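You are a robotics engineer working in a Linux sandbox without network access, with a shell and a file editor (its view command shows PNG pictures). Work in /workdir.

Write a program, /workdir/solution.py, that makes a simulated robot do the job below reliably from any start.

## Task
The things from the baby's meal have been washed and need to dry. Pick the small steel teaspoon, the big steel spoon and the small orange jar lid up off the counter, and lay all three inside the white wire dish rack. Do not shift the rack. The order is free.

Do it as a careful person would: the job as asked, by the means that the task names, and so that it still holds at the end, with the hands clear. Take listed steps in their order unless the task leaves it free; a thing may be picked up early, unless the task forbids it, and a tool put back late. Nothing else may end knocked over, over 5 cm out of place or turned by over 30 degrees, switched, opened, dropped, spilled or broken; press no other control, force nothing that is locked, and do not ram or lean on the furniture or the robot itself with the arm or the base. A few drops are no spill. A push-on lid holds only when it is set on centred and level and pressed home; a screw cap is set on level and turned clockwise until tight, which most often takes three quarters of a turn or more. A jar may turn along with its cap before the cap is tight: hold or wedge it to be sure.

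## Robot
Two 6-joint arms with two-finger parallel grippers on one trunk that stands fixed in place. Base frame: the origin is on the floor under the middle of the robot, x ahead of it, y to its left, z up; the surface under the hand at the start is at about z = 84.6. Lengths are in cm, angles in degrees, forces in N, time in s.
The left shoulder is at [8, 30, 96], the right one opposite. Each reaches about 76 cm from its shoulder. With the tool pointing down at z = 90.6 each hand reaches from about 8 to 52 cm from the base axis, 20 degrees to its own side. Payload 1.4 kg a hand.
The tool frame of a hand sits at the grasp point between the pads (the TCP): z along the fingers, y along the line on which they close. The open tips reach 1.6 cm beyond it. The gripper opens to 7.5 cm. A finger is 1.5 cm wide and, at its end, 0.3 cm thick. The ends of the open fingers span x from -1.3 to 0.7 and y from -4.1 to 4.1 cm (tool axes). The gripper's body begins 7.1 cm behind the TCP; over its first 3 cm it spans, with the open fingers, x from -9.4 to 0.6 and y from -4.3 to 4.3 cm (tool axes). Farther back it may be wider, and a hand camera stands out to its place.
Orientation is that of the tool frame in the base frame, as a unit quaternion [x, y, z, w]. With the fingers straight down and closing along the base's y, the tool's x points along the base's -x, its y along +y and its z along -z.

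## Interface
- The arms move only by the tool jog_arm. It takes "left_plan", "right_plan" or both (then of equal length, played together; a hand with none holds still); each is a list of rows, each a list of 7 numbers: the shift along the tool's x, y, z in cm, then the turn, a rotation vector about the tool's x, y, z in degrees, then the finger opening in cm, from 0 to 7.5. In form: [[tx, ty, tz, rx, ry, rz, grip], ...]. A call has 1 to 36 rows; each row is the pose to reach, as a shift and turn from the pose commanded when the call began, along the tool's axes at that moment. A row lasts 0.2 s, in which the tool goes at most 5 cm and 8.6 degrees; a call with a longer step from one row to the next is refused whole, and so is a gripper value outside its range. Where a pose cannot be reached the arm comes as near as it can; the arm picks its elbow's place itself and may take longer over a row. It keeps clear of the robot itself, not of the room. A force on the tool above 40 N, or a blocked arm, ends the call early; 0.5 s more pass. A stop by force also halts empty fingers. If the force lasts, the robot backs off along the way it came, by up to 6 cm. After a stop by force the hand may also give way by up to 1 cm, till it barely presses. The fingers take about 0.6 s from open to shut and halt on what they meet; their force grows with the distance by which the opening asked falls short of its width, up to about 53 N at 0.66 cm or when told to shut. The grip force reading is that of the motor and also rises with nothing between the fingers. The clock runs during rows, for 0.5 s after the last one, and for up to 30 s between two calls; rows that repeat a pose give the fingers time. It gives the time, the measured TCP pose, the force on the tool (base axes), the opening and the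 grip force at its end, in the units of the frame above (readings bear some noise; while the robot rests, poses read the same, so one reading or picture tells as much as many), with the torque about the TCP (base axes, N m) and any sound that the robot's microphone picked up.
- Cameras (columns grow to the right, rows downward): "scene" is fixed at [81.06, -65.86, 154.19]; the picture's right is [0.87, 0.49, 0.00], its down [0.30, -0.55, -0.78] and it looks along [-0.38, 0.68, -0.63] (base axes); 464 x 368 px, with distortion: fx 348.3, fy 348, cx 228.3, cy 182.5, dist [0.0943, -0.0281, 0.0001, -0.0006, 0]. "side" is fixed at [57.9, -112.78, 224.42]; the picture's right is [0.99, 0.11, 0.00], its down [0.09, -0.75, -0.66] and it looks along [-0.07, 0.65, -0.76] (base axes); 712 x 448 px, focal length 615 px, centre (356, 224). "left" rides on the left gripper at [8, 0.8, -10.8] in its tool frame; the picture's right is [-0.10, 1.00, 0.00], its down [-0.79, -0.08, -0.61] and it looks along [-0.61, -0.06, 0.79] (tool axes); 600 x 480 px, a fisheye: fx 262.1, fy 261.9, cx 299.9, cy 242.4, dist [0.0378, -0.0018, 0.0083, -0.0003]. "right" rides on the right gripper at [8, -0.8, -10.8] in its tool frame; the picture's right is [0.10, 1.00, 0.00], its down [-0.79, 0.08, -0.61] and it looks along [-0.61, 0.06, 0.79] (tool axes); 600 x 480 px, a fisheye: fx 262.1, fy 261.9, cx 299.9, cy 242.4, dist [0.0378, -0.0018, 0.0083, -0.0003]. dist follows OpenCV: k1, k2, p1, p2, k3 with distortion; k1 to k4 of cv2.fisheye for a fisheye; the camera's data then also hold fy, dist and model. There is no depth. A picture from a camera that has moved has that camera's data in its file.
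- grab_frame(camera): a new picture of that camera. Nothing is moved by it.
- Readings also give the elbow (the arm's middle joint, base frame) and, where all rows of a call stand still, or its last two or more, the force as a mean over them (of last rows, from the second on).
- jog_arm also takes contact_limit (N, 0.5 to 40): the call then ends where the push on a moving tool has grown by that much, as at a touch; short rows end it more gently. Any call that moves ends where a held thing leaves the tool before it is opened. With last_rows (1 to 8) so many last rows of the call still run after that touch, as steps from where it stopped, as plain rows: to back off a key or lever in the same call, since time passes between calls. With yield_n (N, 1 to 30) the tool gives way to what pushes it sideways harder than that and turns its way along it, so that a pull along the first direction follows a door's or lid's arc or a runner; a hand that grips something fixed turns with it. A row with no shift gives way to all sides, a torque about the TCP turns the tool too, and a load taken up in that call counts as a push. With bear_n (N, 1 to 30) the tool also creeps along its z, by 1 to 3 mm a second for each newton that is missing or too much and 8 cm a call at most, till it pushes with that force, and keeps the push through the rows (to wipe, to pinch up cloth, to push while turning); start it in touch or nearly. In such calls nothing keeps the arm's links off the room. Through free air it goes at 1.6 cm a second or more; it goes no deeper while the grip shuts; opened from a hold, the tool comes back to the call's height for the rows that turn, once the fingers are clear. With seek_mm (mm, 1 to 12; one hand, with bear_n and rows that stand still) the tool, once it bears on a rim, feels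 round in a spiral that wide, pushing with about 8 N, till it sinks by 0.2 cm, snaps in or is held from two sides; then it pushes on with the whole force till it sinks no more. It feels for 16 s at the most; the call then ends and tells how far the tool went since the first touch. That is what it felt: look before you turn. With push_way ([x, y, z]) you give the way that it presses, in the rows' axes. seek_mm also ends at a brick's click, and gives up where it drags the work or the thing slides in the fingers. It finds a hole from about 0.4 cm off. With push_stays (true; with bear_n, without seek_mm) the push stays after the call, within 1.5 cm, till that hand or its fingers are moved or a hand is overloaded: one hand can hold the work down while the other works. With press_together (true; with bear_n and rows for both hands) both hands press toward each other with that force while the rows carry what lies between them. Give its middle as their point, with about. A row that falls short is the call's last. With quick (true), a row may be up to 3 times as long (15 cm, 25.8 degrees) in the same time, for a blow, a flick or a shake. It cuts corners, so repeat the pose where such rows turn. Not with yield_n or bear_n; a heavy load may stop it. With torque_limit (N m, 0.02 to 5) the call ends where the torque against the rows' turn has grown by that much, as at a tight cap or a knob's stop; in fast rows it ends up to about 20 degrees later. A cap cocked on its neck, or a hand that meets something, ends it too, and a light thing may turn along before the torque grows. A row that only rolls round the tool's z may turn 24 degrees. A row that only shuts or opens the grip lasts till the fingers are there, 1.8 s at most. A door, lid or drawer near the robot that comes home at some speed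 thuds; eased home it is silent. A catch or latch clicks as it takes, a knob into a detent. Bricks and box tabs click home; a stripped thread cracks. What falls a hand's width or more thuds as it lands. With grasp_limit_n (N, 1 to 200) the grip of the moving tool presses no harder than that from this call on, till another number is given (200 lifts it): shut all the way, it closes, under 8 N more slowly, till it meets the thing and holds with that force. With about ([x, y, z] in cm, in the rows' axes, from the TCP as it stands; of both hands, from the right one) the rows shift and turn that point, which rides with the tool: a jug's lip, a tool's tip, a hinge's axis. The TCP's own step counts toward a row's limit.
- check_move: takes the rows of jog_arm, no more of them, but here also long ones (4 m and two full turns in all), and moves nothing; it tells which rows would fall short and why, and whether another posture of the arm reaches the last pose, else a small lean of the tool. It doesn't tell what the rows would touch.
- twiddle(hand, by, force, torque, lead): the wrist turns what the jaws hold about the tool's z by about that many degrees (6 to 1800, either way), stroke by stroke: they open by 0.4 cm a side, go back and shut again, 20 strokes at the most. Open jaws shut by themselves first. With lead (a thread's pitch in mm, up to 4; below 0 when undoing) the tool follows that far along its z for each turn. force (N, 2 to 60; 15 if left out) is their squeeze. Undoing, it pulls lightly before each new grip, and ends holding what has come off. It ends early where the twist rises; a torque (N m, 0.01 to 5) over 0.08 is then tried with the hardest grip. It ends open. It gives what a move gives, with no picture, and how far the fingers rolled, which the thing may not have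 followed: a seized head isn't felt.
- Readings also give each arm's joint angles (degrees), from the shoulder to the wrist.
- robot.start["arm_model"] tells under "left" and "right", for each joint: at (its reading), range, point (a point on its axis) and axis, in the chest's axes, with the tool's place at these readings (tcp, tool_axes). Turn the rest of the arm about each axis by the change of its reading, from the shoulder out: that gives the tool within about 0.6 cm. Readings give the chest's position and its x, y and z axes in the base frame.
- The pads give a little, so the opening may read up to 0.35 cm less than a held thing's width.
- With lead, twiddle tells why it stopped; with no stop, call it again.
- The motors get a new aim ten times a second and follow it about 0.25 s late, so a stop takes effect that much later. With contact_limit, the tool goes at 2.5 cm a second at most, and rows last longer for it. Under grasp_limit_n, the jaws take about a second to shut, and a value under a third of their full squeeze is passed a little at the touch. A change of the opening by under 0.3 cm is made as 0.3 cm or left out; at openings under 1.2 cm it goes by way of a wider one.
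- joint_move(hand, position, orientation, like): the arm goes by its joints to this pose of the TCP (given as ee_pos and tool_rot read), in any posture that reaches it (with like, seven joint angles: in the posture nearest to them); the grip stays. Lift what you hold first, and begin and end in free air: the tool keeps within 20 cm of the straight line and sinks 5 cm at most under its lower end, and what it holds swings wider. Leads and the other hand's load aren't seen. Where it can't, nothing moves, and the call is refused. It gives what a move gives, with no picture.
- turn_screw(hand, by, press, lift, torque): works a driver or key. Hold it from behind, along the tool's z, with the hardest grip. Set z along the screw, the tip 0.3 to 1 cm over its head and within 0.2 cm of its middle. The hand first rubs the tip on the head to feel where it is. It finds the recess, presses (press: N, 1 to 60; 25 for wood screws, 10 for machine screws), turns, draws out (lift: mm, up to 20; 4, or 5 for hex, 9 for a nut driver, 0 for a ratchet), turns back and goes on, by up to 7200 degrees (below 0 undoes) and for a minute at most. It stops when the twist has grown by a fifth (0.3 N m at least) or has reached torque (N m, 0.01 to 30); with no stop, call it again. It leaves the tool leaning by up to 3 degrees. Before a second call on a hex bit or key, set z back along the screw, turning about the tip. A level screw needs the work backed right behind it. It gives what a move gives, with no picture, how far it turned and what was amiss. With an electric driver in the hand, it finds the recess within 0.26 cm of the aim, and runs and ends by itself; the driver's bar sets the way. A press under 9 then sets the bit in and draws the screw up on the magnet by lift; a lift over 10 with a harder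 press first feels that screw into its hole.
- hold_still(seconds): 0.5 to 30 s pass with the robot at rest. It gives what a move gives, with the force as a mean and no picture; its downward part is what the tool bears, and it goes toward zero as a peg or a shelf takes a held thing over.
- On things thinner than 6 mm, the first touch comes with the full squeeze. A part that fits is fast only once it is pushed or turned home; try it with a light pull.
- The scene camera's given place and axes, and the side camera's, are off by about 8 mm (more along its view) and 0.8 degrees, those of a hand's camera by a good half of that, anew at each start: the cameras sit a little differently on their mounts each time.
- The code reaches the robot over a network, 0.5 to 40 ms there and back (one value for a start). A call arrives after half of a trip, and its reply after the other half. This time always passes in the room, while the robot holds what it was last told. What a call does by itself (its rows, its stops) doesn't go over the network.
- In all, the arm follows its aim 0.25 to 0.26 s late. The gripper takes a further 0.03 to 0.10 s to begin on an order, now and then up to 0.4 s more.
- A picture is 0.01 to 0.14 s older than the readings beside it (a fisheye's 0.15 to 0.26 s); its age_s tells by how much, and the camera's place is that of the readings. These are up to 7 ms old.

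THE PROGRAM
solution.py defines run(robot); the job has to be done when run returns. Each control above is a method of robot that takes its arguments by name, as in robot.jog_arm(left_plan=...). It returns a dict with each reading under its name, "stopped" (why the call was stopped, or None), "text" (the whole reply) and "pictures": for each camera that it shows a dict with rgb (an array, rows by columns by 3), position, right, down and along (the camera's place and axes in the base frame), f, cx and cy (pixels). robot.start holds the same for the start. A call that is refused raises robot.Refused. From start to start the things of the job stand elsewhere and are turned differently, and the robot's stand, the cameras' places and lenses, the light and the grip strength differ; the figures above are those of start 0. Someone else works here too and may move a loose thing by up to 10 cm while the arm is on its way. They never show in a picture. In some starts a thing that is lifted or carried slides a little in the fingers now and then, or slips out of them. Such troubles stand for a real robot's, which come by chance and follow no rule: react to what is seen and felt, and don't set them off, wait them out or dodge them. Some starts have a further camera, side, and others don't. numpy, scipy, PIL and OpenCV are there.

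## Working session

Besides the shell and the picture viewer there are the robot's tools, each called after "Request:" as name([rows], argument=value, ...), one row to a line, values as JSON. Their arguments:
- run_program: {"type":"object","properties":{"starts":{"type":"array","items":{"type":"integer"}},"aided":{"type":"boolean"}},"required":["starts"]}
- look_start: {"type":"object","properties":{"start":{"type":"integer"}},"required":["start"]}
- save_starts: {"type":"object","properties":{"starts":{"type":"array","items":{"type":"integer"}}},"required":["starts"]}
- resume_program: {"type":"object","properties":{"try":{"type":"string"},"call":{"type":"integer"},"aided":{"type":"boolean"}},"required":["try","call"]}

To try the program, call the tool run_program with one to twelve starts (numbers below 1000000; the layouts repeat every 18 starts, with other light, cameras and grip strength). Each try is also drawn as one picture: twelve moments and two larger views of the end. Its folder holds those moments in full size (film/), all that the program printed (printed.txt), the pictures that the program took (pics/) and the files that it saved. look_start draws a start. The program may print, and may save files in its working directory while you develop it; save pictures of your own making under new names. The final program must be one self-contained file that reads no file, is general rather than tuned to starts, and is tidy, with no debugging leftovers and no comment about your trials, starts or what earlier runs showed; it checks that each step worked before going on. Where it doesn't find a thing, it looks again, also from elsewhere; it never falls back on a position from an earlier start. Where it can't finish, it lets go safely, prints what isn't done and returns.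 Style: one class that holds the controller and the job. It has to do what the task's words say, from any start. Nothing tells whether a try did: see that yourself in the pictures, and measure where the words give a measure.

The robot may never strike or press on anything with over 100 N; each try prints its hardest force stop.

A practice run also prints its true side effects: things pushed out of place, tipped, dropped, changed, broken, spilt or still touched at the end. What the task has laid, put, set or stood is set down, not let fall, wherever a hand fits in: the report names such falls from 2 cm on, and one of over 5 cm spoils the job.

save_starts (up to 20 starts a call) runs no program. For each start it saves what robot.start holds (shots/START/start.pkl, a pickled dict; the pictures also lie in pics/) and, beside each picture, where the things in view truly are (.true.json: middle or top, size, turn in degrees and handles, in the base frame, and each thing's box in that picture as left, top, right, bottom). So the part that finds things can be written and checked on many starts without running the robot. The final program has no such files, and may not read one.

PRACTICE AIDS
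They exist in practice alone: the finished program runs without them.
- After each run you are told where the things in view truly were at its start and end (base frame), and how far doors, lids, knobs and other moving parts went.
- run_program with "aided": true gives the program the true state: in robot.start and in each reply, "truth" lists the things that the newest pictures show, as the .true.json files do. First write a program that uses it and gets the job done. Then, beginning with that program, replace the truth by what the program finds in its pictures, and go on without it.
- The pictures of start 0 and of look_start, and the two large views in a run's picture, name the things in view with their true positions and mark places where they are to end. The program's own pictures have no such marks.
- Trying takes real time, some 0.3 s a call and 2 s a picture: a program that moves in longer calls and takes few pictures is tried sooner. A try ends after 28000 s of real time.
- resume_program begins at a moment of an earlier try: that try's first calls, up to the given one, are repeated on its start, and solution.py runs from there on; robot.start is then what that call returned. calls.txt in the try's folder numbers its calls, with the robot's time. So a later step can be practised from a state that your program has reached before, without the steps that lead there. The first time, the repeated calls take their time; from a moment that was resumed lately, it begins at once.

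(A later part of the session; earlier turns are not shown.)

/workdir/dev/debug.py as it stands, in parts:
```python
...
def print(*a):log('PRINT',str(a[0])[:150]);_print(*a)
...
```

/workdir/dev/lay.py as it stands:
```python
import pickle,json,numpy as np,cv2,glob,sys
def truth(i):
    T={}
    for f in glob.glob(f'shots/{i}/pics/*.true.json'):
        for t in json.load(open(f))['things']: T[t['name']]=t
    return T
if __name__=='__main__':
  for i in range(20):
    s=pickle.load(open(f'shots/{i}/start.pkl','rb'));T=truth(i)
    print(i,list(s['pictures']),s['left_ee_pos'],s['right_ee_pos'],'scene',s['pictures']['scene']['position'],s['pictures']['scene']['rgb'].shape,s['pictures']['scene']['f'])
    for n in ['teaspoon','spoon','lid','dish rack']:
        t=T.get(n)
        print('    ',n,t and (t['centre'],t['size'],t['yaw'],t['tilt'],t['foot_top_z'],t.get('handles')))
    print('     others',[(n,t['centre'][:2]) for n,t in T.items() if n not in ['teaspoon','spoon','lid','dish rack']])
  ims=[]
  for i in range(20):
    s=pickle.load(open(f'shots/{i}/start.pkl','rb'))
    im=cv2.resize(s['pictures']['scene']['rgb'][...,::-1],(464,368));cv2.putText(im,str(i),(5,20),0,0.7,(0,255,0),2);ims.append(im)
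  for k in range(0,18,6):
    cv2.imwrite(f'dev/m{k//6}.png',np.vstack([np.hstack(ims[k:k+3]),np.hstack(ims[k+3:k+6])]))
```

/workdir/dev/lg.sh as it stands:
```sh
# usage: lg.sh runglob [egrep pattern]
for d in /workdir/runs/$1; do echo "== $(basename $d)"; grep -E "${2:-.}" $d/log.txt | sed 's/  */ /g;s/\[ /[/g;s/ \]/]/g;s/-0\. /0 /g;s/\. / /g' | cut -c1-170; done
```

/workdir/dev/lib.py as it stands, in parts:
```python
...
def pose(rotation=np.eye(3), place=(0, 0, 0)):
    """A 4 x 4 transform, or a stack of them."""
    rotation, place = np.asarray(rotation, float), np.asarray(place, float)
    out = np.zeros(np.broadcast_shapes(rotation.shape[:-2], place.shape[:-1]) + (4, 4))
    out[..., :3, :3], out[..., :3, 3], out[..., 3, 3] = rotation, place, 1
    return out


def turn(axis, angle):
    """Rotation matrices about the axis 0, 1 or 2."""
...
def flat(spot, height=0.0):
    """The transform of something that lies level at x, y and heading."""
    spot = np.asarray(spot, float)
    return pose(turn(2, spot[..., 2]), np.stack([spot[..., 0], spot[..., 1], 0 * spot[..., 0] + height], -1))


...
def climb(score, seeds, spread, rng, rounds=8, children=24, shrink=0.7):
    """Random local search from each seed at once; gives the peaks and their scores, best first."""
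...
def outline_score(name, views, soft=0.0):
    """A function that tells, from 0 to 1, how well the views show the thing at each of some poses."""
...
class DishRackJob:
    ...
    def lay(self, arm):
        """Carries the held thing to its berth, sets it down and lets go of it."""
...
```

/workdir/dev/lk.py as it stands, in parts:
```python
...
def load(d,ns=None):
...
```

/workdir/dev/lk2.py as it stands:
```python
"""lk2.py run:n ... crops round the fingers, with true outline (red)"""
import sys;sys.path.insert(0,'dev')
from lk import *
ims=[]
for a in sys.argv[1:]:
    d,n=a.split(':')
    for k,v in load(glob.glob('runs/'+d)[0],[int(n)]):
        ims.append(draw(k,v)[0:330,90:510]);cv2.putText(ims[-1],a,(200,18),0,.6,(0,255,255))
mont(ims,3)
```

Request:
run_program(starts=[98,99,100,103,106,108])

```text
start 98: the program ran to its end; ended at 244 s after 87 calls; force stops 0; side effects: none; picture: runs/015_start98/film.png
truly, at the start (base frame, cm): teaspoon middle [40.3, -14.3, 86.1], turned -161.0 degrees; dish rack middle [50.6, 12.8, 91.7], turned -94.0 degrees; spoon middle [47.1, -34.6, 86.3], turned 73.0 degrees; lid middle [53.7, -9.0, 86.0], turned -94.0 degrees; onion end middle [57.4, 49.9, 87.2], turned -24.0 degrees; baby bottle middle [65.6, -24.6, 90.0], turned -119.0 degrees; chopping board middle [63.2, 52.2, 86.0], turned -93.0 degrees; jar lid middle [64.4, -15.7, 86.1], turned -94.0 degrees; lemon peel middle [65.7, 49.3, 87.2], turned -69.0 degrees; electric kettle middle [65.7, -47.8, 95.0], turned -135.0 degrees; baby bottle hood middle [72.3, -29.6, 88.8], turned -74.0 degrees; teal teat ring middle [72.3, -29.6, 88.1], turned -74.0 degrees; kettle switch middle [60.0, -53.4, 104.2], turned to 0.0 degrees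 (shut 0.0, open 12.0); kettle lid middle [67.7, -45.9, 103.9], turned to -0.0 degrees (shut 0.0, open 80.0); milk powder jar middle [68.4, -6.9, 90.1], turned -94.0 degrees; measuring scoop middle [70.4, -7.3, 89.5], turned 175.0 degrees
truly, at the end (base frame, cm): teaspoon middle [43.9, 23.3, 88.5], turned -92.0 degrees; dish rack middle [50.6, 12.8, 91.7], turned -94.0 degrees; spoon middle [47.4, 18.9, 88.7], turned 89.0 degrees; lid middle [41.8, 12.4, 88.4], turned -72.0 degrees; kettle switch middle [60.0, -53.4, 104.2], turned to 0.0 degrees (shut 0.0, open 12.0); kettle lid middle [67.7, -45.9, 103.9], turned to -0.0 degrees (shut 0.0, open 80.0); onion end middle [57.4, 49.9, 87.2], turned -24.0 degrees; electric kettle middle [65.7, -47.8, 95.0], turned -135.0 degrees; chopping board middle [63.2, 52.2, 86.0], turned -93.0 degrees; lemon peel middle [65.7, 49.3, 87.2], turned -69.0 degrees; baby bottle middle [65.6, -24.6, 90.0], turned -119.0 degrees
truly, parts that move: kettle switch turns from 0 (shut) to 12 (open) degrees: 0 at the start, 0 to 0 on the way, 0 at the end; kettle lid turns from 0 (shut) to 80 (open) degrees: -0 at the start, -0 to -0 on the way, -0 at the end; right middle cupboard door turns from 0 (shut) to 92 (open) degrees: 7.9 at the start, 7.9 to 7.9 on the way, 7.9 at the end; left middle cupboard door turns from 0 (shut) to 92 (open) degrees: 0 at the start, 0 to 0 on the way, 0 at the end

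start 99: the program ran to its end; ended at 249 s after 90 calls; force stops 0; side effects: none; picture: runs/015_start99/film.png
truly, at the start (base frame, cm): teaspoon middle [43.2, -7.8, 84.7], turned 163.0 degrees; dish rack middle [51.4, 17.5, 90.3], turned -89.0 degrees; spoon middle [47.0, -18.9, 84.9], turned -150.0 degrees; lid middle [56.6, -3.9, 84.6], turned -89.0 degrees; baby bottle middle [70.0, -18.3, 88.6], turned -114.0 degrees; electric kettle middle [72.4, -41.4, 93.6], turned -130.0 degrees; jar lid middle [67.9, -9.5, 84.7], turned -89.0 degrees; kettle switch middle [67.4, -47.5, 102.8], turned to 0.0 degrees (shut 0.0, open 12.0); onion end middle [54.5, 55.1, 85.8], turned -19.0 degrees; baby bottle hood middle [77.2, -22.6, 87.4], turned -69.0 degrees; teal teat ring middle [77.2, -22.6, 86.7], turned -69.0 degrees; kettle lid middle [74.2, -39.3, 102.5], turned to -0.0 degrees (shut 0.0, open 80.0); milk powder jar middle [71.0, -0.3, 88.7], turned -89.0 degrees; measuring scoop middle [73.1, -0.6, 88.1], turned -180.0 degrees; lemon peel middle [62.8, 55.2, 85.8], turned -64.0 degrees; chopping board middle [60.1, 57.9, 84.6], turned -87.0 degrees
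truly, at the end (base frame, cm): teaspoon middle [43.8, 8.5, 87.1], turned 82.0 degrees; dish rack middle [51.4, 17.5, 90.3], turned -89.0 degrees; spoon middle [48.8, 16.1, 87.3], turned -97.0 degrees; lid middle [44.1, 19.5, 87.0], turned -87.0 degrees; kettle switch middle [67.4, -47.5, 102.8], turned to 0.0 degrees (shut 0.0, open 12.0); onion end middle [54.5, 55.1, 85.8], turned -19.0 degrees; kettle lid middle [74.2, -39.3, 102.5], turned to -0.0 degrees (shut 0.0, open 80.0); chopping board middle [60.1, 57.9, 84.6], turned -87.0 degrees; lemon peel middle [62.8, 55.2, 85.8], turned -64.0 degrees; electric kettle middle [72.4, -41.4, 93.6], turned -130.0 degrees
truly, parts that move: kettle switch turns from 0 (shut) to 12 (open) degrees: 0 at the start, 0 to 0 on the way, 0 at the end; kettle lid turns from 0 (shut) to 80 (open) degrees: -0 at the start, -0 to -0 on the way, -0 at the end; right middle cupboard door turns from 0 (shut) to 92 (open) degrees: 14.5 at the start, 14.5 to 14.5 on the way, 14.5 at the end

start 100: the program ran to its end; ended at 276 s after 96 calls; force stops 0; side effects: none; picture: runs/015_start100/film.png
truly, at the start (base frame, cm): teaspoon middle [48.4, -10.4, 85.1], turned -22.0 degrees; dish rack middle [53.7, 14.9, 90.7], turned -89.0 degrees; spoon middle [50.1, -25.8, 85.3], turned 131.0 degrees; lid middle [59.0, -6.4, 85.0], turned -89.0 degrees; onion end middle [56.8, 52.5, 86.2], turned -19.0 degrees; chopping board middle [62.3, 55.3, 85.0], turned -87.0 degrees; lemon peel middle [65.1, 52.7, 86.2], turned -64.0 degrees; baby bottle middle [72.4, -20.8, 89.0], turned -114.0 degrees; jar lid middle [70.3, -12.0, 85.1], turned -89.0 degrees; electric kettle middle [74.9, -43.9, 94.1],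 turned -130.0 degrees; kettle switch middle [69.8, -50.0, 103.2], turned to 0.0 degrees (shut 0.0, open 12.0); baby bottle hood middle [79.6, -25.1, 87.8], turned -69.0 degrees; teal teat ring middle [79.6, -25.1, 87.1], turned -69.0 degrees; kettle lid middle [76.7, -41.8, 102.9], turned to -0.0 degrees (shut 0.0, open 80.0); milk powder jar middle [73.4, -2.9, 89.1], turned -89.0 degrees; measuring scoop middle [75.5, -3.1, 88.5], turned -180.0 degrees
truly, at the end (base frame, cm): teaspoon middle [45.8, 6.0, 87.5], turned -101.0 degrees; dish rack middle [53.7, 14.9, 90.7], turned -89.0 degrees; spoon middle [51.1, 11.7, 87.7], turned -93.0 degrees; lid middle [46.6, 17.0, 87.4], turned -88.0 degrees; onion end middle [56.8, 52.5, 86.2], turned -19.0 degrees; kettle switch middle [69.8, -50.0, 103.2], turned to 0.0 degrees (shut 0.0, open 12.0); chopping board middle [62.3, 55.3, 85.0], turned -87.0 degrees; lemon peel middle [65.1, 52.7, 86.2], turned -64.0 degrees; kettle lid middle [76.7, -41.8, 102.9], turned to -0.0 degrees (shut 0.0, open 80.0)
truly, parts that move: kettle switch turns from 0 (shut) to 12 (open) degrees: 0 at the start, 0 to 0 on the way, 0 at the end; kettle lid turns from 0 (shut) to 80 (open) degrees: -0 at the start, -0 to -0 on the way, -0 at the end; right middle cupboard door turns from 0 (shut) to 92 (open) degrees: 0 at the start, 0 to 0 on the way, 0 at the end

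start 103: the program ran to its end; ended at 996 s after 293 calls; force stops 0; side effects: none; picture: runs/015_start103/film.png
truly, at the start (base frame, cm): teaspoon middle [46.4, -10.9, 86.3], turned -176.0 degrees; dish rack middle [54.2, 14.9, 91.9], turned -89.0 degrees; spoon middle [47.8, -28.9, 86.5], turned 70.0 degrees; lid middle [59.4, -6.5, 86.2], turned -89.0 degrees; onion end middle [57.3, 52.5, 87.4], turned -19.0 degrees; chopping board middle [62.9, 55.3, 86.2], turned -87.0 degrees; lemon peel middle [65.6, 52.7, 87.4], turned -64.0 degrees; baby bottle middle [72.8, -20.9, 90.2], turned -114.0 degrees; jar lid middle [70.7, -12.1, 86.3], turned -89.0 degrees; electric kettle middle [75.3, -43.9, 95.3], turned -130.0 degrees; kettle switch middle [70.2, -50.1, 104.4], turned to 0.0 degrees (shut 0.0, open 12.0); baby bottle hood middle [80.0, -25.2, 89.0], turned -69.0 degrees; teal teat ring middle [80.0, -25.2, 88.3], turned -69.0 degrees; kettle lid middle [77.0, -41.9, 104.1], turned to -0.0 degrees (shut 0.0, open 80.0); milk powder jar middle [73.8, -2.9, 90.3], turned -89.0 degrees; left middle cupboard door middle [42.3, 29.9, 46.3], turned to 0.0 degrees (shut 0.0, open 92.0)
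truly, at the end (base frame, cm): teaspoon middle [46.5, -5.6, 86.5], turned -172.0 degrees; dish rack middle [54.2, 14.9, 91.9], turned -89.0 degrees; spoon middle [50.6, 19.5, 88.9], turned 99.0 degrees; lid middle [46.7, 10.6, 88.6], turned -67.0 degrees; onion end middle [57.3, 52.5, 87.4], turned -19.0 degrees; kettle switch middle [70.2, -50.1, 104.4], turned to 0.0 degrees (shut 0.0, open 12.0); chopping board middle [62.9, 55.3, 86.2], turned -87.0 degrees; lemon peel middle [65.6, 52.7, 87.4], turned -64.0 degrees; kettle lid middle [77.0, -41.9, 104.1], turned to -0.0 degrees (shut 0.0, open 80.0)
truly, parts that move: kettle switch turns from 0 (shut) to 12 (open) degrees: 0 at the start, 0 to 0 on the way, 0 at the end; kettle lid turns from 0 (shut) to 80 (open) degrees: -0 at the start, -0 to -0 on the way, -0 at the end; left middle cupboard door turns from 0 (shut) to 92 (open) degrees: 0 at the start, 0 to 0 on the way, 0 at the end; right middle cupboard door turns from 0 (shut) to 92 (open) degrees: 16.2 at the start, 16.2 to 16.2 on the way, 16.2 at the end
the spoon slipped out of the hand
the spoon slipped out of the hand
the teaspoon slipped out of the hand
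the fingers missed the teaspoon
the fingers missed the teaspoon
the fingers missed the teaspoon
the fingers missed the teaspoon
the fingers missed the teaspoon
the fingers missed the teaspoon
the fingers missed the teaspoon
the fingers missed the teaspoon
the fingers missed the teaspoon
the fingers missed the teaspoon
the fingers missed the teaspoon
not done: the teaspoon is not in the rack

start 106: the program ran to its end; ended at 346 s after 120 calls; force stops 0; side effects: none; picture: runs/015_start106/film.png
truly, at the start (base frame, cm): teaspoon middle [47.4, -12.1, 85.9], turned 151.0 degrees; dish rack middle [57.7, 13.8, 91.4], turned -95.0 degrees; spoon middle [50.8, -30.4, 86.1], turned -88.0 degrees; lid middle [60.7, -8.0, 85.8], turned -95.0 degrees; baby bottle middle [72.6, -23.7, 89.8], turned -120.0 degrees; jar lid middle [71.4, -14.7, 85.8], turned -95.0 degrees; electric kettle middle [72.6, -46.9, 94.8], turned -136.0 degrees; kettle switch middle [66.9, -52.5, 104.0], turned to 0.0 degrees (shut 0.0, open 12.0); baby bottle hood middle [79.2, -28.7, 88.5], turned -75.0 degrees; teal teat ring middle [79.2, -28.7, 87.9], turned -75.0 degrees; onion end middle [64.7, 50.9, 87.0], turned -25.0 degrees; kettle lid middle [74.6, -45.0, 103.6], turned to -0.0 degrees (shut 0.0, open 80.0); milk powder jar middle [75.4, -5.9, 89.9], turned -95.0 degrees; measuring scoop middle [77.5, -6.4, 89.2], turned 174.0 degrees
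truly, at the end (base frame, cm): teaspoon middle [51.0, 24.0, 88.3], turned -109.0 degrees; dish rack middle [57.7, 13.8, 91.4], turned -95.0 degrees; spoon middle [53.0, 18.3, 88.5], turned 70.0 degrees; lid middle [48.9, 0.4, 88.2], turned 74.0 degrees; kettle switch middle [66.9, -52.5, 104.0], turned to 0.0 degrees (shut 0.0, open 12.0); onion end middle [64.7, 50.9, 87.0], turned -25.0 degrees; kettle lid middle [74.6, -45.0, 103.6], turned to -0.0 degrees (shut 0.0, open 80.0); electric kettle middle [72.6, -46.9, 94.8], turned -136.0 degrees
truly, parts that move: kettle switch turns from 0 (shut) to 12 (open) degrees: 0 at the start, 0 to 0 on the way, 0 at the end; kettle lid turns from 0 (shut) to 80 (open) degrees: -0 at the start, -0 to -0 on the way, -0 at the end; right middle cupboard door turns from 0 (shut) to 92 (open) degrees: 0 at the start, 0 to 0 on the way, 0 at the end; left middle cupboard door turns from 0 (shut) to 92 (open) degrees: 0 at the start, 0 to 0 on the way, 0 at the end

start 108: the program ran to its end; ended at 376 s after 123 calls; force stops 0; side effects: none; picture: runs/015_start108/film.png
truly, at the start (base frame, cm): teaspoon middle [48.1, -6.1, 85.0], turned -92.0 degrees; dish rack middle [55.2, 14.1, 90.6], turned -92.0 degrees; spoon middle [52.7, -27.4, 85.2], turned -103.0 degrees; lid middle [59.1, -7.6, 84.9], turned -92.0 degrees; baby bottle middle [71.5, -22.8, 88.9], turned -117.0 degrees; jar lid middle [70.0, -13.9, 85.0], turned -92.0 degrees; electric kettle middle [72.5, -46.0, 94.0], turned -133.0 degrees; onion end middle [60.7, 51.4, 86.1], turned -22.0 degrees; kettle switch middle [67.1, -51.8, 103.1], turned to 0.0 degrees (shut 0.0, open 12.0); baby bottle hood middle [78.4,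 -27.5, 87.7], turned -72.0 degrees; teal teat ring middle [78.4, -27.5, 87.0], turned -72.0 degrees; kettle lid middle [74.4, -44.0, 102.8], turned to -0.0 degrees (shut 0.0, open 80.0); milk powder jar middle [73.7, -4.9, 89.0], turned -92.0 degrees; measuring scoop middle [75.8, -5.3, 88.4], turned 177.0 degrees; chopping board middle [66.4, 53.9, 84.9], turned -91.0 degrees; lemon peel middle [69.0, 51.1, 86.1], turned -67.0 degrees
truly, at the end (base frame, cm): teaspoon middle [45.8, 8.8, 87.4], turned 86.0 degrees; dish rack middle [55.2, 14.1, 90.6], turned -92.0 degrees; spoon middle [51.5, 13.5, 87.6], turned -103.0 degrees; lid middle [48.6, 19.8, 87.3], turned -99.0 degrees; kettle switch middle [67.1, -51.8, 103.1], turned to 0.0 degrees (shut 0.0, open 12.0); onion end middle [60.7, 51.4, 86.1], turned -22.0 degrees; kettle lid middle [74.4, -44.0, 102.8], turned to -0.0 degrees (shut 0.0, open 80.0); chopping board middle [66.4, 53.9, 84.9], turned -91.0 degrees; lemon peel middle [69.0, 51.1, 86.1], turned -67.0 degrees
truly, parts that move: kettle switch turns from 0 (shut) to 12 (open) degrees: 0 at the start, 0 to 0 on the way, 0 at the end; kettle lid turns from 0 (shut) to 80 (open) degrees: -0 at the start, -0 to -0 on the way, -0 at the end; right middle cupboard door turns from 0 (shut) to 92 (open) degrees: 0 at the start, 0 to 0 on the way, 0 at the end
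the teaspoon slipped out of the hand
```

```bash
cd /workdir; ls runs/015_start98; sh dev/lg.sh '015*' 'PLAN|PRINT' | cut -c1-70
```

```text
calls.txt
film
film.png
jogs.pkl
log.txt
looks.pkl
pics
printed.txt
solution.py
== 015_start100
 11 PLAN lid 0.83 right [21.6 4.7 178.1 0 0 0 49.5 -3 -2 -6.9 179.6 -1
 11 PLAN spoon 0.68 right [40.5 -4.6 -141 0 0 180 26.1 -8.5 2.7 -2.9 3
 42 PLAN teaspoon 0.64 left [25.2 -5.8 66.9 0 1.2 0 36.3 7.7 8.9 -8.2 
 65 PLAN lid 1.03 right [21.6 4.7 177.9 0 0 0 49.6 -4.4 -2 -6.7 178.3 
== 015_start103
 13 PLAN lid 0.83 right [21.5 4.7 355.5 0 0 0 -28.2 3.4 4 -8 16 -0.8 0
 13 PLAN spoon 0.48 right [43.4 -7.3 158.4 0 1.5 0 40.4 -5.7 -1.9 -3.4
 24 PRINT the spoon slipped out of the hand
 29 PLAN spoon 0.47 right [43.8 -7.4 159 0 0.2 0 40.6 -2.8 -3.4 -3.6 1
 42 PRINT the spoon slipped out of the hand
 49 PLAN spoon 0.76 left [-5.3 -3.7 -169.6 2.3 1.3 0 -7 -17.4 -4.6 -3.
 73 PLAN teaspoon 0.56 right [25.5 -8.4 -87 0 1.2 180 45.7 3.3 -6.6 -7
 83 PRINT the teaspoon slipped out of the hand
 88 PLAN teaspoon 1.07 right [21.9 -7.7 -84.4 0 1.1 180 49.1 13 -6.5 -
100 PRINT the fingers missed the teaspoon
105 PLAN teaspoon 1.02 right [22.2 -7.5 -86.9 0 1.2 180 45 14.6 -6.2 -
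117 PRINT the fingers missed the teaspoon
122 PLAN teaspoon 1.17 right [22.1 -7.8 -89.7 0 1.2 180 49.6 15.3 -6.1
134 PRINT the fingers missed the teaspoon
139 PLAN teaspoon 1.15 right [22.1 -7.7 -88.9 0 1.2 180 47.5 14.8 -6.2
150 PRINT the fingers missed the teaspoon
155 PLAN teaspoon 1.16 right [21.6 -7.6 -83.7 0 1.2 180 47.4 16.4 -6.5
166 PRINT the fingers missed the teaspoon
171 PLAN teaspoon 1.77 right [20.5 -8.3 -80.1 0 1.2 180 51.4 20.9 -5.9
181 PRINT the fingers missed the teaspoon
186 PLAN teaspoon 1.93 right [20.5 -8.1 -82.2 0 1.2 180 45.2 24.1 -6.1
198 PRINT the fingers missed the teaspoon
203 PLAN teaspoon 1.77 right [20.7 -7.9 -82.3 0 1.2 180 43.9 23.9 -6.3
213 PRINT the fingers missed the teaspoon
218 PLAN teaspoon 1.75 right [20.6 -7.9 -80.8 0 1.2 180 45.8 22.3 -6.1
228 PRINT the fingers missed the teaspoon
233 PLAN teaspoon 1.78 right [20.6 -7.9 -81.8 0 1.2 180 45.6 23.2 -6.2
243 PRINT the fingers missed the teaspoon
248 PLAN teaspoon 2.40 right [20.3 -8 -85.1 0 1.2 180 44 26.3 -6.4 -7.
260 PRINT the fingers missed the teaspoon
265 PLAN lid 0.97 right [21.5 4.7 356.4 0 0 0 -23.9 5.4 4 -7.9 15.6 0.
293 PRINT not done: the teaspoon is not in the rack
== 015_start106
 11 PLAN lid 0.89 right [21.5 4.6 179.7 0 0 0 49.1 -2.7 1 -7.3 180.8 4
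 11 PLAN spoon 1.40 right [44.2 -3.5 6.3 0 0.8 0 46.1 1.8 -4.8 -5.1 16
 42 PLAN teaspoon 0.64 left [26.6 -8.2 -114.3 0 0.2 180 32.2 5.2 -9.3 
 66 PLAN lid 1.26 right [21.5 4.6 178.6 0 0 0 49.2 -1.9 30 -2.7 59.6 2
 91 PLAN lid 0.81 left [30.2 -2.3 63.3 0 0 0 46.3 -1.5 14 -7.6 353.4 3
== 015_start108
 11 PLAN lid 0.84 right [21.6 4.7 179.9 0 0 0 49.1 -2.5 -5 -6.9 178.4 
 11 PLAN spoon 0.49 right [41.5 -0.9 -10.1 0 -0.1 180 36.3 -5.1 1.1 -3
 33 PLAN teaspoon 0.86 right [20.5 -6.2 -0.3 0 1.2 180 48.8 2.1 27.7 -
 56 PLAN teaspoon 0.48 left [27.4 -0.5 -101.8 0 1.2 180 42.8 -1.5 5.8 
 66 PRINT the teaspoon slipped out of the hand
 72 PLAN teaspoon 0.52 left [27.2 0.4 -103.1 0 1.2 180 45.5 -0.4 5.6 -
 94 PLAN lid 1.10 right [21.6 4.7 180.4 0 0 0 49.2 -2.5 -5 -6.9 173.4 
== 015_start98
 11 PLAN lid 0.74 right [21.5 4.8 179.8 0 0 0 48.7 0.4 1 -7.9 188.5 4.
 11 PLAN spoon 0.48 right [47.4 0.2 166.8 0 0.6 0 35.3 -6.7 -5.8 -3.4 
 34 PLAN teaspoon 0.42 right [27.7 -8 -66.7 0 1.2 180 44.2 -1.5 -9.5 -
 61 PLAN lid 0.98 right [21.5 4.8 179.6 0 0 0 48.9 0.6 1 -8.8 203.3 -1
== 015_start99
 11 PLAN lid 0.73 right [21.5 4.8 179.8 0 0 0 49.1 -2.2 -2 -7 179.2 1.
 11 PLAN spoon 0.75 right [36.2 -5.2 -61.3 0 1.4 180 26 -8.3 1.1 -2.8 
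 38 PLAN teaspoon 0.52 left [25 -8.7 -108.2 0 -0.5 180 20.2 5.4 8.9 -8
 63 PLAN lid 0.77 right [21.5 4.8 180.1 0 0 0 48.9 0.8 -2 -7.3 183.4 1
```

```bash
cd /workdir && sh dev/lg.sh '015*103' 'track|search|look|grip|lower|settle|mount' | awk '$1<12 || ($1>=86 && $1<=150)'; python3 dev/lk2.py '015*103:94' '015*103:111' '015*103:128'
```

```text
 4 mount None
 6 mount [-0.9 0 0.2]
 8 mount [-0.4 -0.1 0.]
 11 look r 0.54/377 at [41.6 -13.5 17.4] d [-0.7 -1.5 0.5] w 0.0
 86 look r 0.65/504 at [19.4 -12.5 18.5] d [0.2 0.1 0.2] w 0.0
 88 look r 0.56/400 at [22.8 -3.8 17.3] d [0.3 -0.1 -0.2] w 0.0
 88 search teaspoon 2 [21.9 -7.7 0 -84.4] 0.45
 88 track teaspoon 2 [22.8 -7.7 0 -89.6] 0.27
 91 look r 0.47/154 at [26 -11.1 22.4] d [-0.2 -0.1 -0.3] w 2.6
 93 look r - at [22.2 -9.3 3.9] d [0 0 0.] w 2.6
 93 track teaspoon 1 [22.4 -8.5 0 -82.2] 0.46
 93 search teaspoon 1 [22.4 -8.5 0 -82.1] 0.47
 96 settle 3 [-0.1 0.1 0.1] was [-0.4 0.7 -0.2]
 97 lower 1 [0 -0.1 -0.2] lead 0.7 F [-2.1, -0.9, 4.4] gap 1.1
 98 grip (0, 28) 0.0 4.0
 99 grip (2.6,) 2.6 0.0
103 look r 0.56/354 at [14.8 -10.9 18.6] d [-0.1 0 0.2] w 0.0
105 look r 0.61/395 at [17.3 -3.8 18.] d [0 -0.1 0.1] w 0.0
105 search teaspoon 2 [22 -7.1 0 -85.8] 0.36
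105 track teaspoon 2 [22.2 -7.5 0 -86.9] 0.38
108 look r 0.52/253 at [24.2 -10.5 20.1] d [-0.2 0 -0.1] w 2.6
110 look r - at [22.3 -9.2 4.] d [0 0 0.] w 2.6
110 track teaspoon 1 [22.4 -8.7 0 -86.2] 0.30
110 search teaspoon 1 [21.9 -8.5 0 -80.9] 0.50
111 settle 1 [-0.1 0.1 -0.2] was [0.2 0.8 -0.1]
112 look r - at [22.1 -9.9 4.] d [0 0 0.] w 2.6
112 track teaspoon 1 [22.1 -8.5 0 -80.] 0.48
112 search teaspoon 1 [22.2 -9.1 0 -79.7] 0.47
113 settle 1 [-0.1 0 0.2] was [-0.4 0.1 -0.2]
114 lower 1 [0.2 -0.1 -0.2] lead 1.0 F [-3.9, -1.7, 2.1] gap 1.8
115 grip (0, 28) 0.0 1.9
116 grip (2.6,) 2.6 0.1
120 look r 0.62/448 at [15.5 -7.2 18.9] d [0.5 0.3 0.] w 0.0
122 look r 0.52/362 at [18.7 -8.4 19.1] d [-0.3 -0.4 -0.] w 0.0
122 search teaspoon 2 [22.1 -7.2 0 -89.7] 0.41
122 track teaspoon 2 [22.1 -7.8 0 -89.7] 0.42
125 look r 0.57/137 at [26.1 -11.4 22.6] d [-0.1 -0.2 0.] w 2.6
127 look r - at [22.1 -9.4 4.2] d [0 0 0.] w 2.6
127 track teaspoon 1 [22.5 -8.9 0 -88.7] 0.28
127 search teaspoon 1 [22 -9.2 0 -82.8] 0.42
128 settle 1 [0 0.1 -0.] was [-0.1 1.4 0.1]
129 look r - at [22.1 -10.7 4.1] d [0 0 0.] w 2.6
129 track teaspoon 1 [22.2 -9.2 0 -81.2] 0.43
129 search teaspoon 1 [22.3 -9.5 0 -80.3] 0.40
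130 settle 1 [0 0 0.1] was [-0.3 0 -0.]
131 lower 1 [0 -0.1 -0.2] lead 0.8 F [-4.2, -2.3, 0.3] gap 1.1
132 grip (0, 28) 0.0 9.0
133 grip (2.6,) 2.6 0.0
137 look r 0.52/408 at [16.9 -14.5 17.8] d [0.1 0.4 0.2] w 0.0
139 look r 0.65/463 at [16.1 -6.5 19.] d [0.1 0 -0.4] w 0.0
139 search teaspoon 2 [22 -7.2 0 -85.8] 0.40
139 track teaspoon 2 [22.1 -7.7 0 -88.9] 0.42
142 look r 0.45/173 at [26 -11.3 21.2] d [-0.3 -0.1 0.4] w 2.6
144 look r - at [22 -9.5 4.] d [0 0 0.] w 2.6
144 track teaspoon 1 [22.3 -8.6 0 -87.6] 0.29
144 search teaspoon 1 [21.8 -8.6 0 -83.] 0.48
146 settle 2 [0.1 0 0.] was [0 0.6 -0.1]
147 lower 1 [0.1 -0.2 0.] lead 1.3 F [-4.0, -1.3, 2.5] gap 1.3
148 grip (0, 28) 0.0 0.1
149 grip (2.6,) 2.6 0.1Traceback (most recent call last):
  File "/workdir/dev/lk2.py", line 9, in <module>
    mont(ims,3)
    ~~~~^^^^^^^
  File "/workdir/dev/lk.py", line 25, in mont
    ims=ims+[0*ims[0]]*(-len(ims)%c);m=np.vstack([np.hstack(ims[i:i+c]) for i in range(0,len(ims),c)])
               ~~~^^^
IndexError: list index out of range
```

View /workdir/dev/a.png

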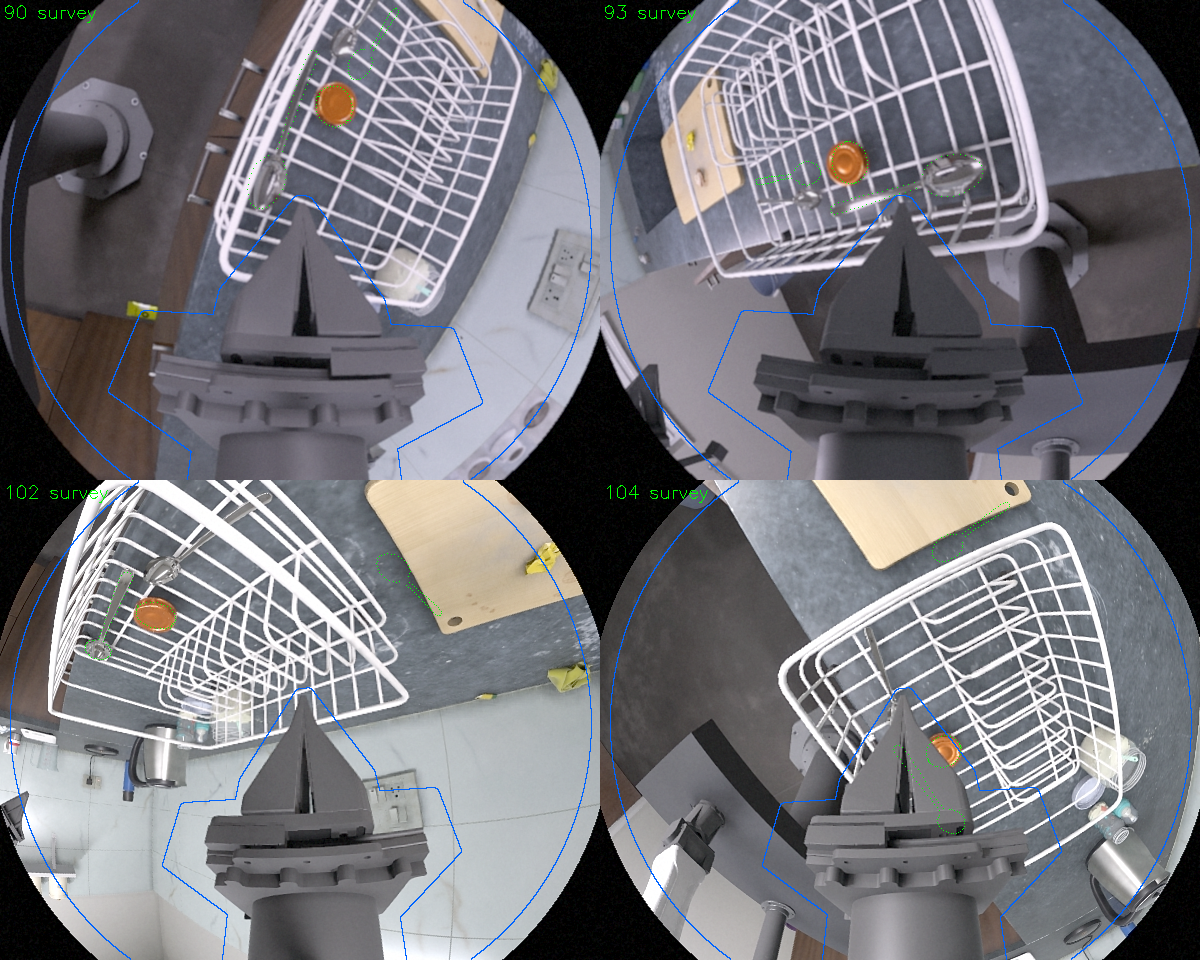

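```bash
cd /workdir && python3 dev/lk2.py '015*103:93' '015*103:112' '015*103:129' '015*103:103' '015*103:105' '015*103:122'
```

```text
(no output)
```

View /workdir/dev/a.png

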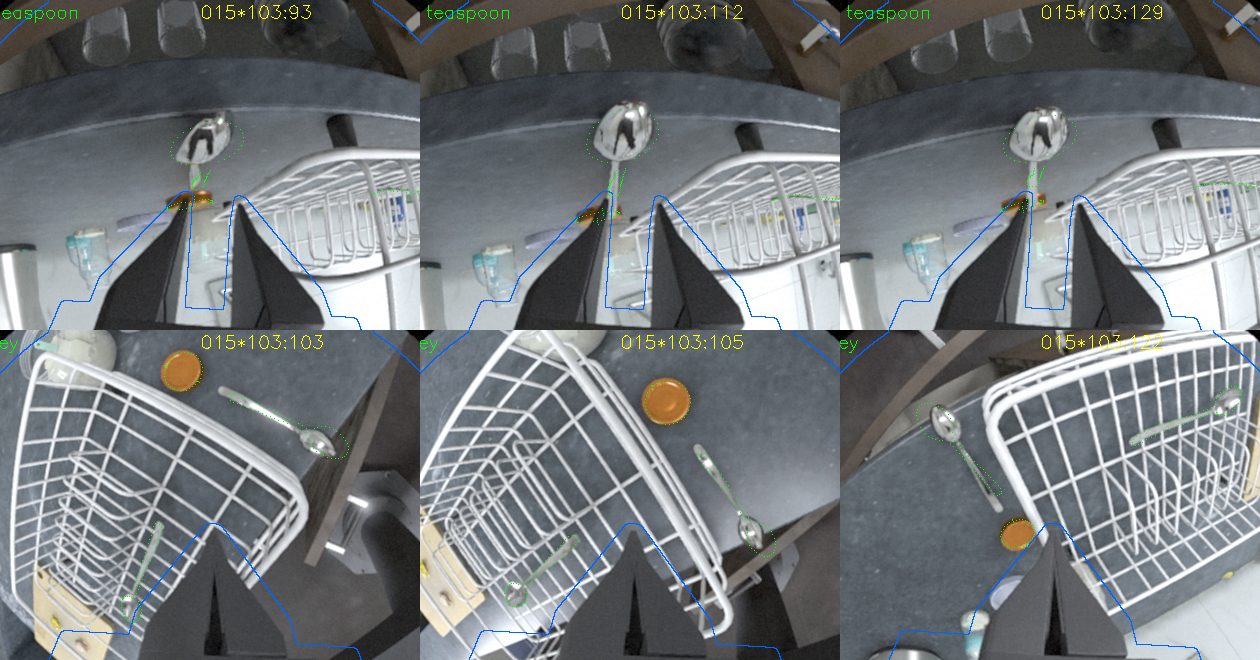

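```bash
cd /workdir && cp solution.py dev/sol_015.py && sed -n 80,100p runs/015_start103/calls.txt | cut -c1-110; cat > solution.py <<'E'
def run(robot):
    r=robot.grab_frame(camera='right')
    for t in r['truth']:
        if t['name'] in('teaspoon','dish rack','spoon'):print(t)
E
```

```text
80 220.8 s jog_arm
81 222.9 s jog_arm
82 225.8 s jog_arm
83 229.4 s jog_arm
84 233.9 s jog_arm
85 240.4 s jog_arm
86 240.4 s grab_frame
87 243.2 s jog_arm
88 243.2 s grab_frame
89 263.6 s jog_arm
90 263.6 s grab_frame
91 264.5 s grab_frame
92 270.1 s jog_arm
93 270.1 s grab_frame
94 274.1 s jog_arm
95 275.2 s jog_arm
96 276.3 s jog_arm
97 278.7 s jog_arm
98 281.8 s jog_arm
99 284.1 s jog_arm
100 285.6 s jog_arm
```

Request:
resume_program(try="015_start103", call=111, aided=true)

```text
start 103: the program ran to its end; ended at 331 s after 1 calls; force stops 0; side effects: none; picture: runs/016_start103/film.png
truly, at the start (base frame, cm): teaspoon middle [46.4, -10.9, 86.3], turned -176.0 degrees; dish rack middle [54.2, 14.9, 91.9], turned -89.0 degrees; spoon middle [47.8, -28.9, 86.5], turned 70.0 degrees; lid middle [59.4, -6.5, 86.2], turned -89.0 degrees; onion end middle [57.3, 52.5, 87.4], turned -19.0 degrees; chopping board middle [62.9, 55.3, 86.2], turned -87.0 degrees; lemon peel middle [65.6, 52.7, 87.4], turned -64.0 degrees; baby bottle middle [72.8, -20.9, 90.2], turned -114.0 degrees; jar lid middle [70.7, -12.1, 86.3], turned -89.0 degrees; electric kettle middle [75.3, -43.9, 95.3], turned -130.0 degrees; kettle switch middle [70.2, -50.1, 104.4], turned to 0.0 degrees (shut 0.0, open 12.0); baby bottle hood middle [80.0, -25.2, 89.0], turned -69.0 degrees; teal teat ring middle [80.0, -25.2, 88.3], turned -69.0 degrees; kettle lid middle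 [77.0, -41.9, 104.1], turned to -0.0 degrees (shut 0.0, open 80.0); milk powder jar middle [73.8, -2.9, 90.3], turned -89.0 degrees; left middle cupboard door middle [42.3, 29.9, 46.3], turned to 0.0 degrees (shut 0.0, open 92.0)
truly, at the end (base frame, cm): teaspoon middle [47.0, -7.3, 86.5], turned -175.0 degrees; dish rack middle [54.2, 14.9, 91.9], turned -89.0 degrees; spoon middle [50.6, 19.5, 88.9], turned 99.0 degrees; lid middle [59.4, -6.5, 86.2], turned -89.0 degrees; jar lid middle [70.7, -12.1, 86.3], turned -89.0 degrees; milk powder jar middle [73.8, -2.9, 90.3], turned -89.0 degrees; measuring scoop middle [75.9, -3.2, 89.7], turned -180.0 degrees; baby bottle middle [72.8, -20.9, 90.2], turned -114.0 degrees; onion end middle [57.3, 52.5, 87.4], turned -19.0 degrees; baby bottle hood middle [80.0, -25.2, 89.0], turned -69.0 degrees; teal teat ring middle [80.0, -25.2, 88.3], turned -69.0 degrees; tumbler middle [55.2, -2.6, 52.0], turned -89.0 degrees; chopping board middle [62.9, 55.3, 86.2], turned -87.0 degrees; lemon peel middle [65.6, 52.7, 87.4], turned -64.0 degrees; right middle cupboard door middle [38.4, -11.6, 46.3], turned to 16.2 degrees (shut 0.0, open 92.0); cereal bowl middle [59.7, 16.5, 55.7], turned -100.0 degrees
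truly, parts that move: kettle switch turns from 0 (shut) to 12 (open) degrees: 0 at the start, 0 to 0 on the way, 0 at the end; kettle lid turns from 0 (shut) to 80 (open) degrees: -0 at the start, -0 to -0 on the way, -0 at the end; left middle cupboard door turns from 0 (shut) to 92 (open) degrees: 0 at the start, 0 to 0 on the way, 0 at the end; right middle cupboard door turns from 0 (shut) to 92 (open) degrees: 16.2 at the start, 16.2 to 16.2 on the way, 16.2 at the end
{'name': 'teaspoon', 'centre': [47.0, -7.3, 86.5], 'size': [14.0, 2.9, 1.4], 'yaw': -175.0, 'tilt': 175, 'foot_top_z': [85.1, 87.9], 'handles': [[49.0, -7.1, 86.7]]}
{'name': 'dish rack', 'centre': [54.2, 14.9, 91.9], 'size': [38.0, 29.0, 12.5], 'yaw': -89.0, 'tilt': 0, 'foot_top_z': [85.6, 98.1]}
{'name': 'spoon', 'centre': [50.6, 19.5, 88.9], 'size': [18.9, 3.9, 1.8], 'yaw': 99.0, 'tilt': 17, 'foot_top_z': [87.4, 90.4], 'handles': [[51.0, 16.9, 88.9]]}
```

```bash
cd /workdir && cp dev/sol_015.py solution.py && cat > dev/t42.py <<'E'
import sys;sys.path.insert(0,'dev')
import lay
for i in (0,2,3):
    t=lay.truth(i)
    for n in('teaspoon','spoon'):print({k:t[n][k] for k in('centre','yaw','tilt','foot_top_z','handles')})
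from lk import *
rng=np.random.default_rng(0)
d='runs/015_start103'
for ns in([86,88],[103,105],[120,122],[137,139]):
    vs=[v for k,v in load(d,ns)];sc=outline_score('teaspoon',vs)
    def P(r):return flat(r[:,:3],r[:,3])@pose(turn(1,r[:,4])@turn(0,r[:,5]))@pose(place=(0,0,-.7))
    for roll in(0,180):
        r,val=climb(lambda r:sc(P(r)),np.array([22,-7.2,-86,.8,0,roll])+rng.normal(size=(60,6))*[.4,.6,3,.2,3,15],np.array([.15,.3,1.5,.15,2,10]),rng,rounds=16,children=50,shrink=.87)
        print(ns,r[0],val[0].round(2))
E
python3 dev/t42.py
```

```text
{'centre': [48.1, -6.1, 85.3], 'yaw': -92.0, 'tilt': 0, 'foot_top_z': [84.6, 86.0], 'handles': [[48.2, -4.2, 85.3]]}
{'centre': [52.7, -27.4, 85.5], 'yaw': -103.0, 'tilt': 0, 'foot_top_z': [84.6, 86.4], 'handles': [[53.2, -24.9, 85.5]]}
{'centre': [50.2, -6.6, 86.6], 'yaw': 18.0, 'tilt': 0, 'foot_top_z': [85.9, 87.3], 'handles': [[48.4, -7.2, 86.5]]}
{'centre': [53.3, -23.1, 86.8], 'yaw': 54.0, 'tilt': 0, 'foot_top_z': [85.9, 87.6], 'handles': [[51.8, -25.2, 86.7]]}
{'centre': [44.1, -8.9, 84.9], 'yaw': 12.0, 'tilt': 2, 'foot_top_z': [84.1, 85.8], 'handles': [[42.2, -9.4, 84.9]]}
{'centre': [50.5, -19.1, 85.2], 'yaw': -149.0, 'tilt': 0, 'foot_top_z': [84.3, 86.1], 'handles': [[52.8, -17.8, 85.1]]}
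[86, 88] [ 22.11  -7.9  -87.91  -0.01  -1.06 -45.42] 0.62
[86, 88] [ 22.12  -7.79 -87.54   0.42  -8.13 208.76] 0.71
[103, 105] [ 22.07  -7.44 -88.13   0.94  10.07 -29.82] 0.52
[103, 105] [ 21.98  -7.66 -89.11   0.54   6.45 203.62] 0.56
[120, 122] [ 22.04  -7.63 -89.08   0.54  13.85 -18.08] 0.53
[120, 122] [ 22.02  -7.7  -90.2    0.71   8.12 204.09] 0.58
[137, 139] [ 21.96  -7.76 -88.28  -0.07   5.78 -29.43] 0.52
[137, 139] [ 21.98  -7.77 -89.51   0.52   6.16 201.13] 0.55
```

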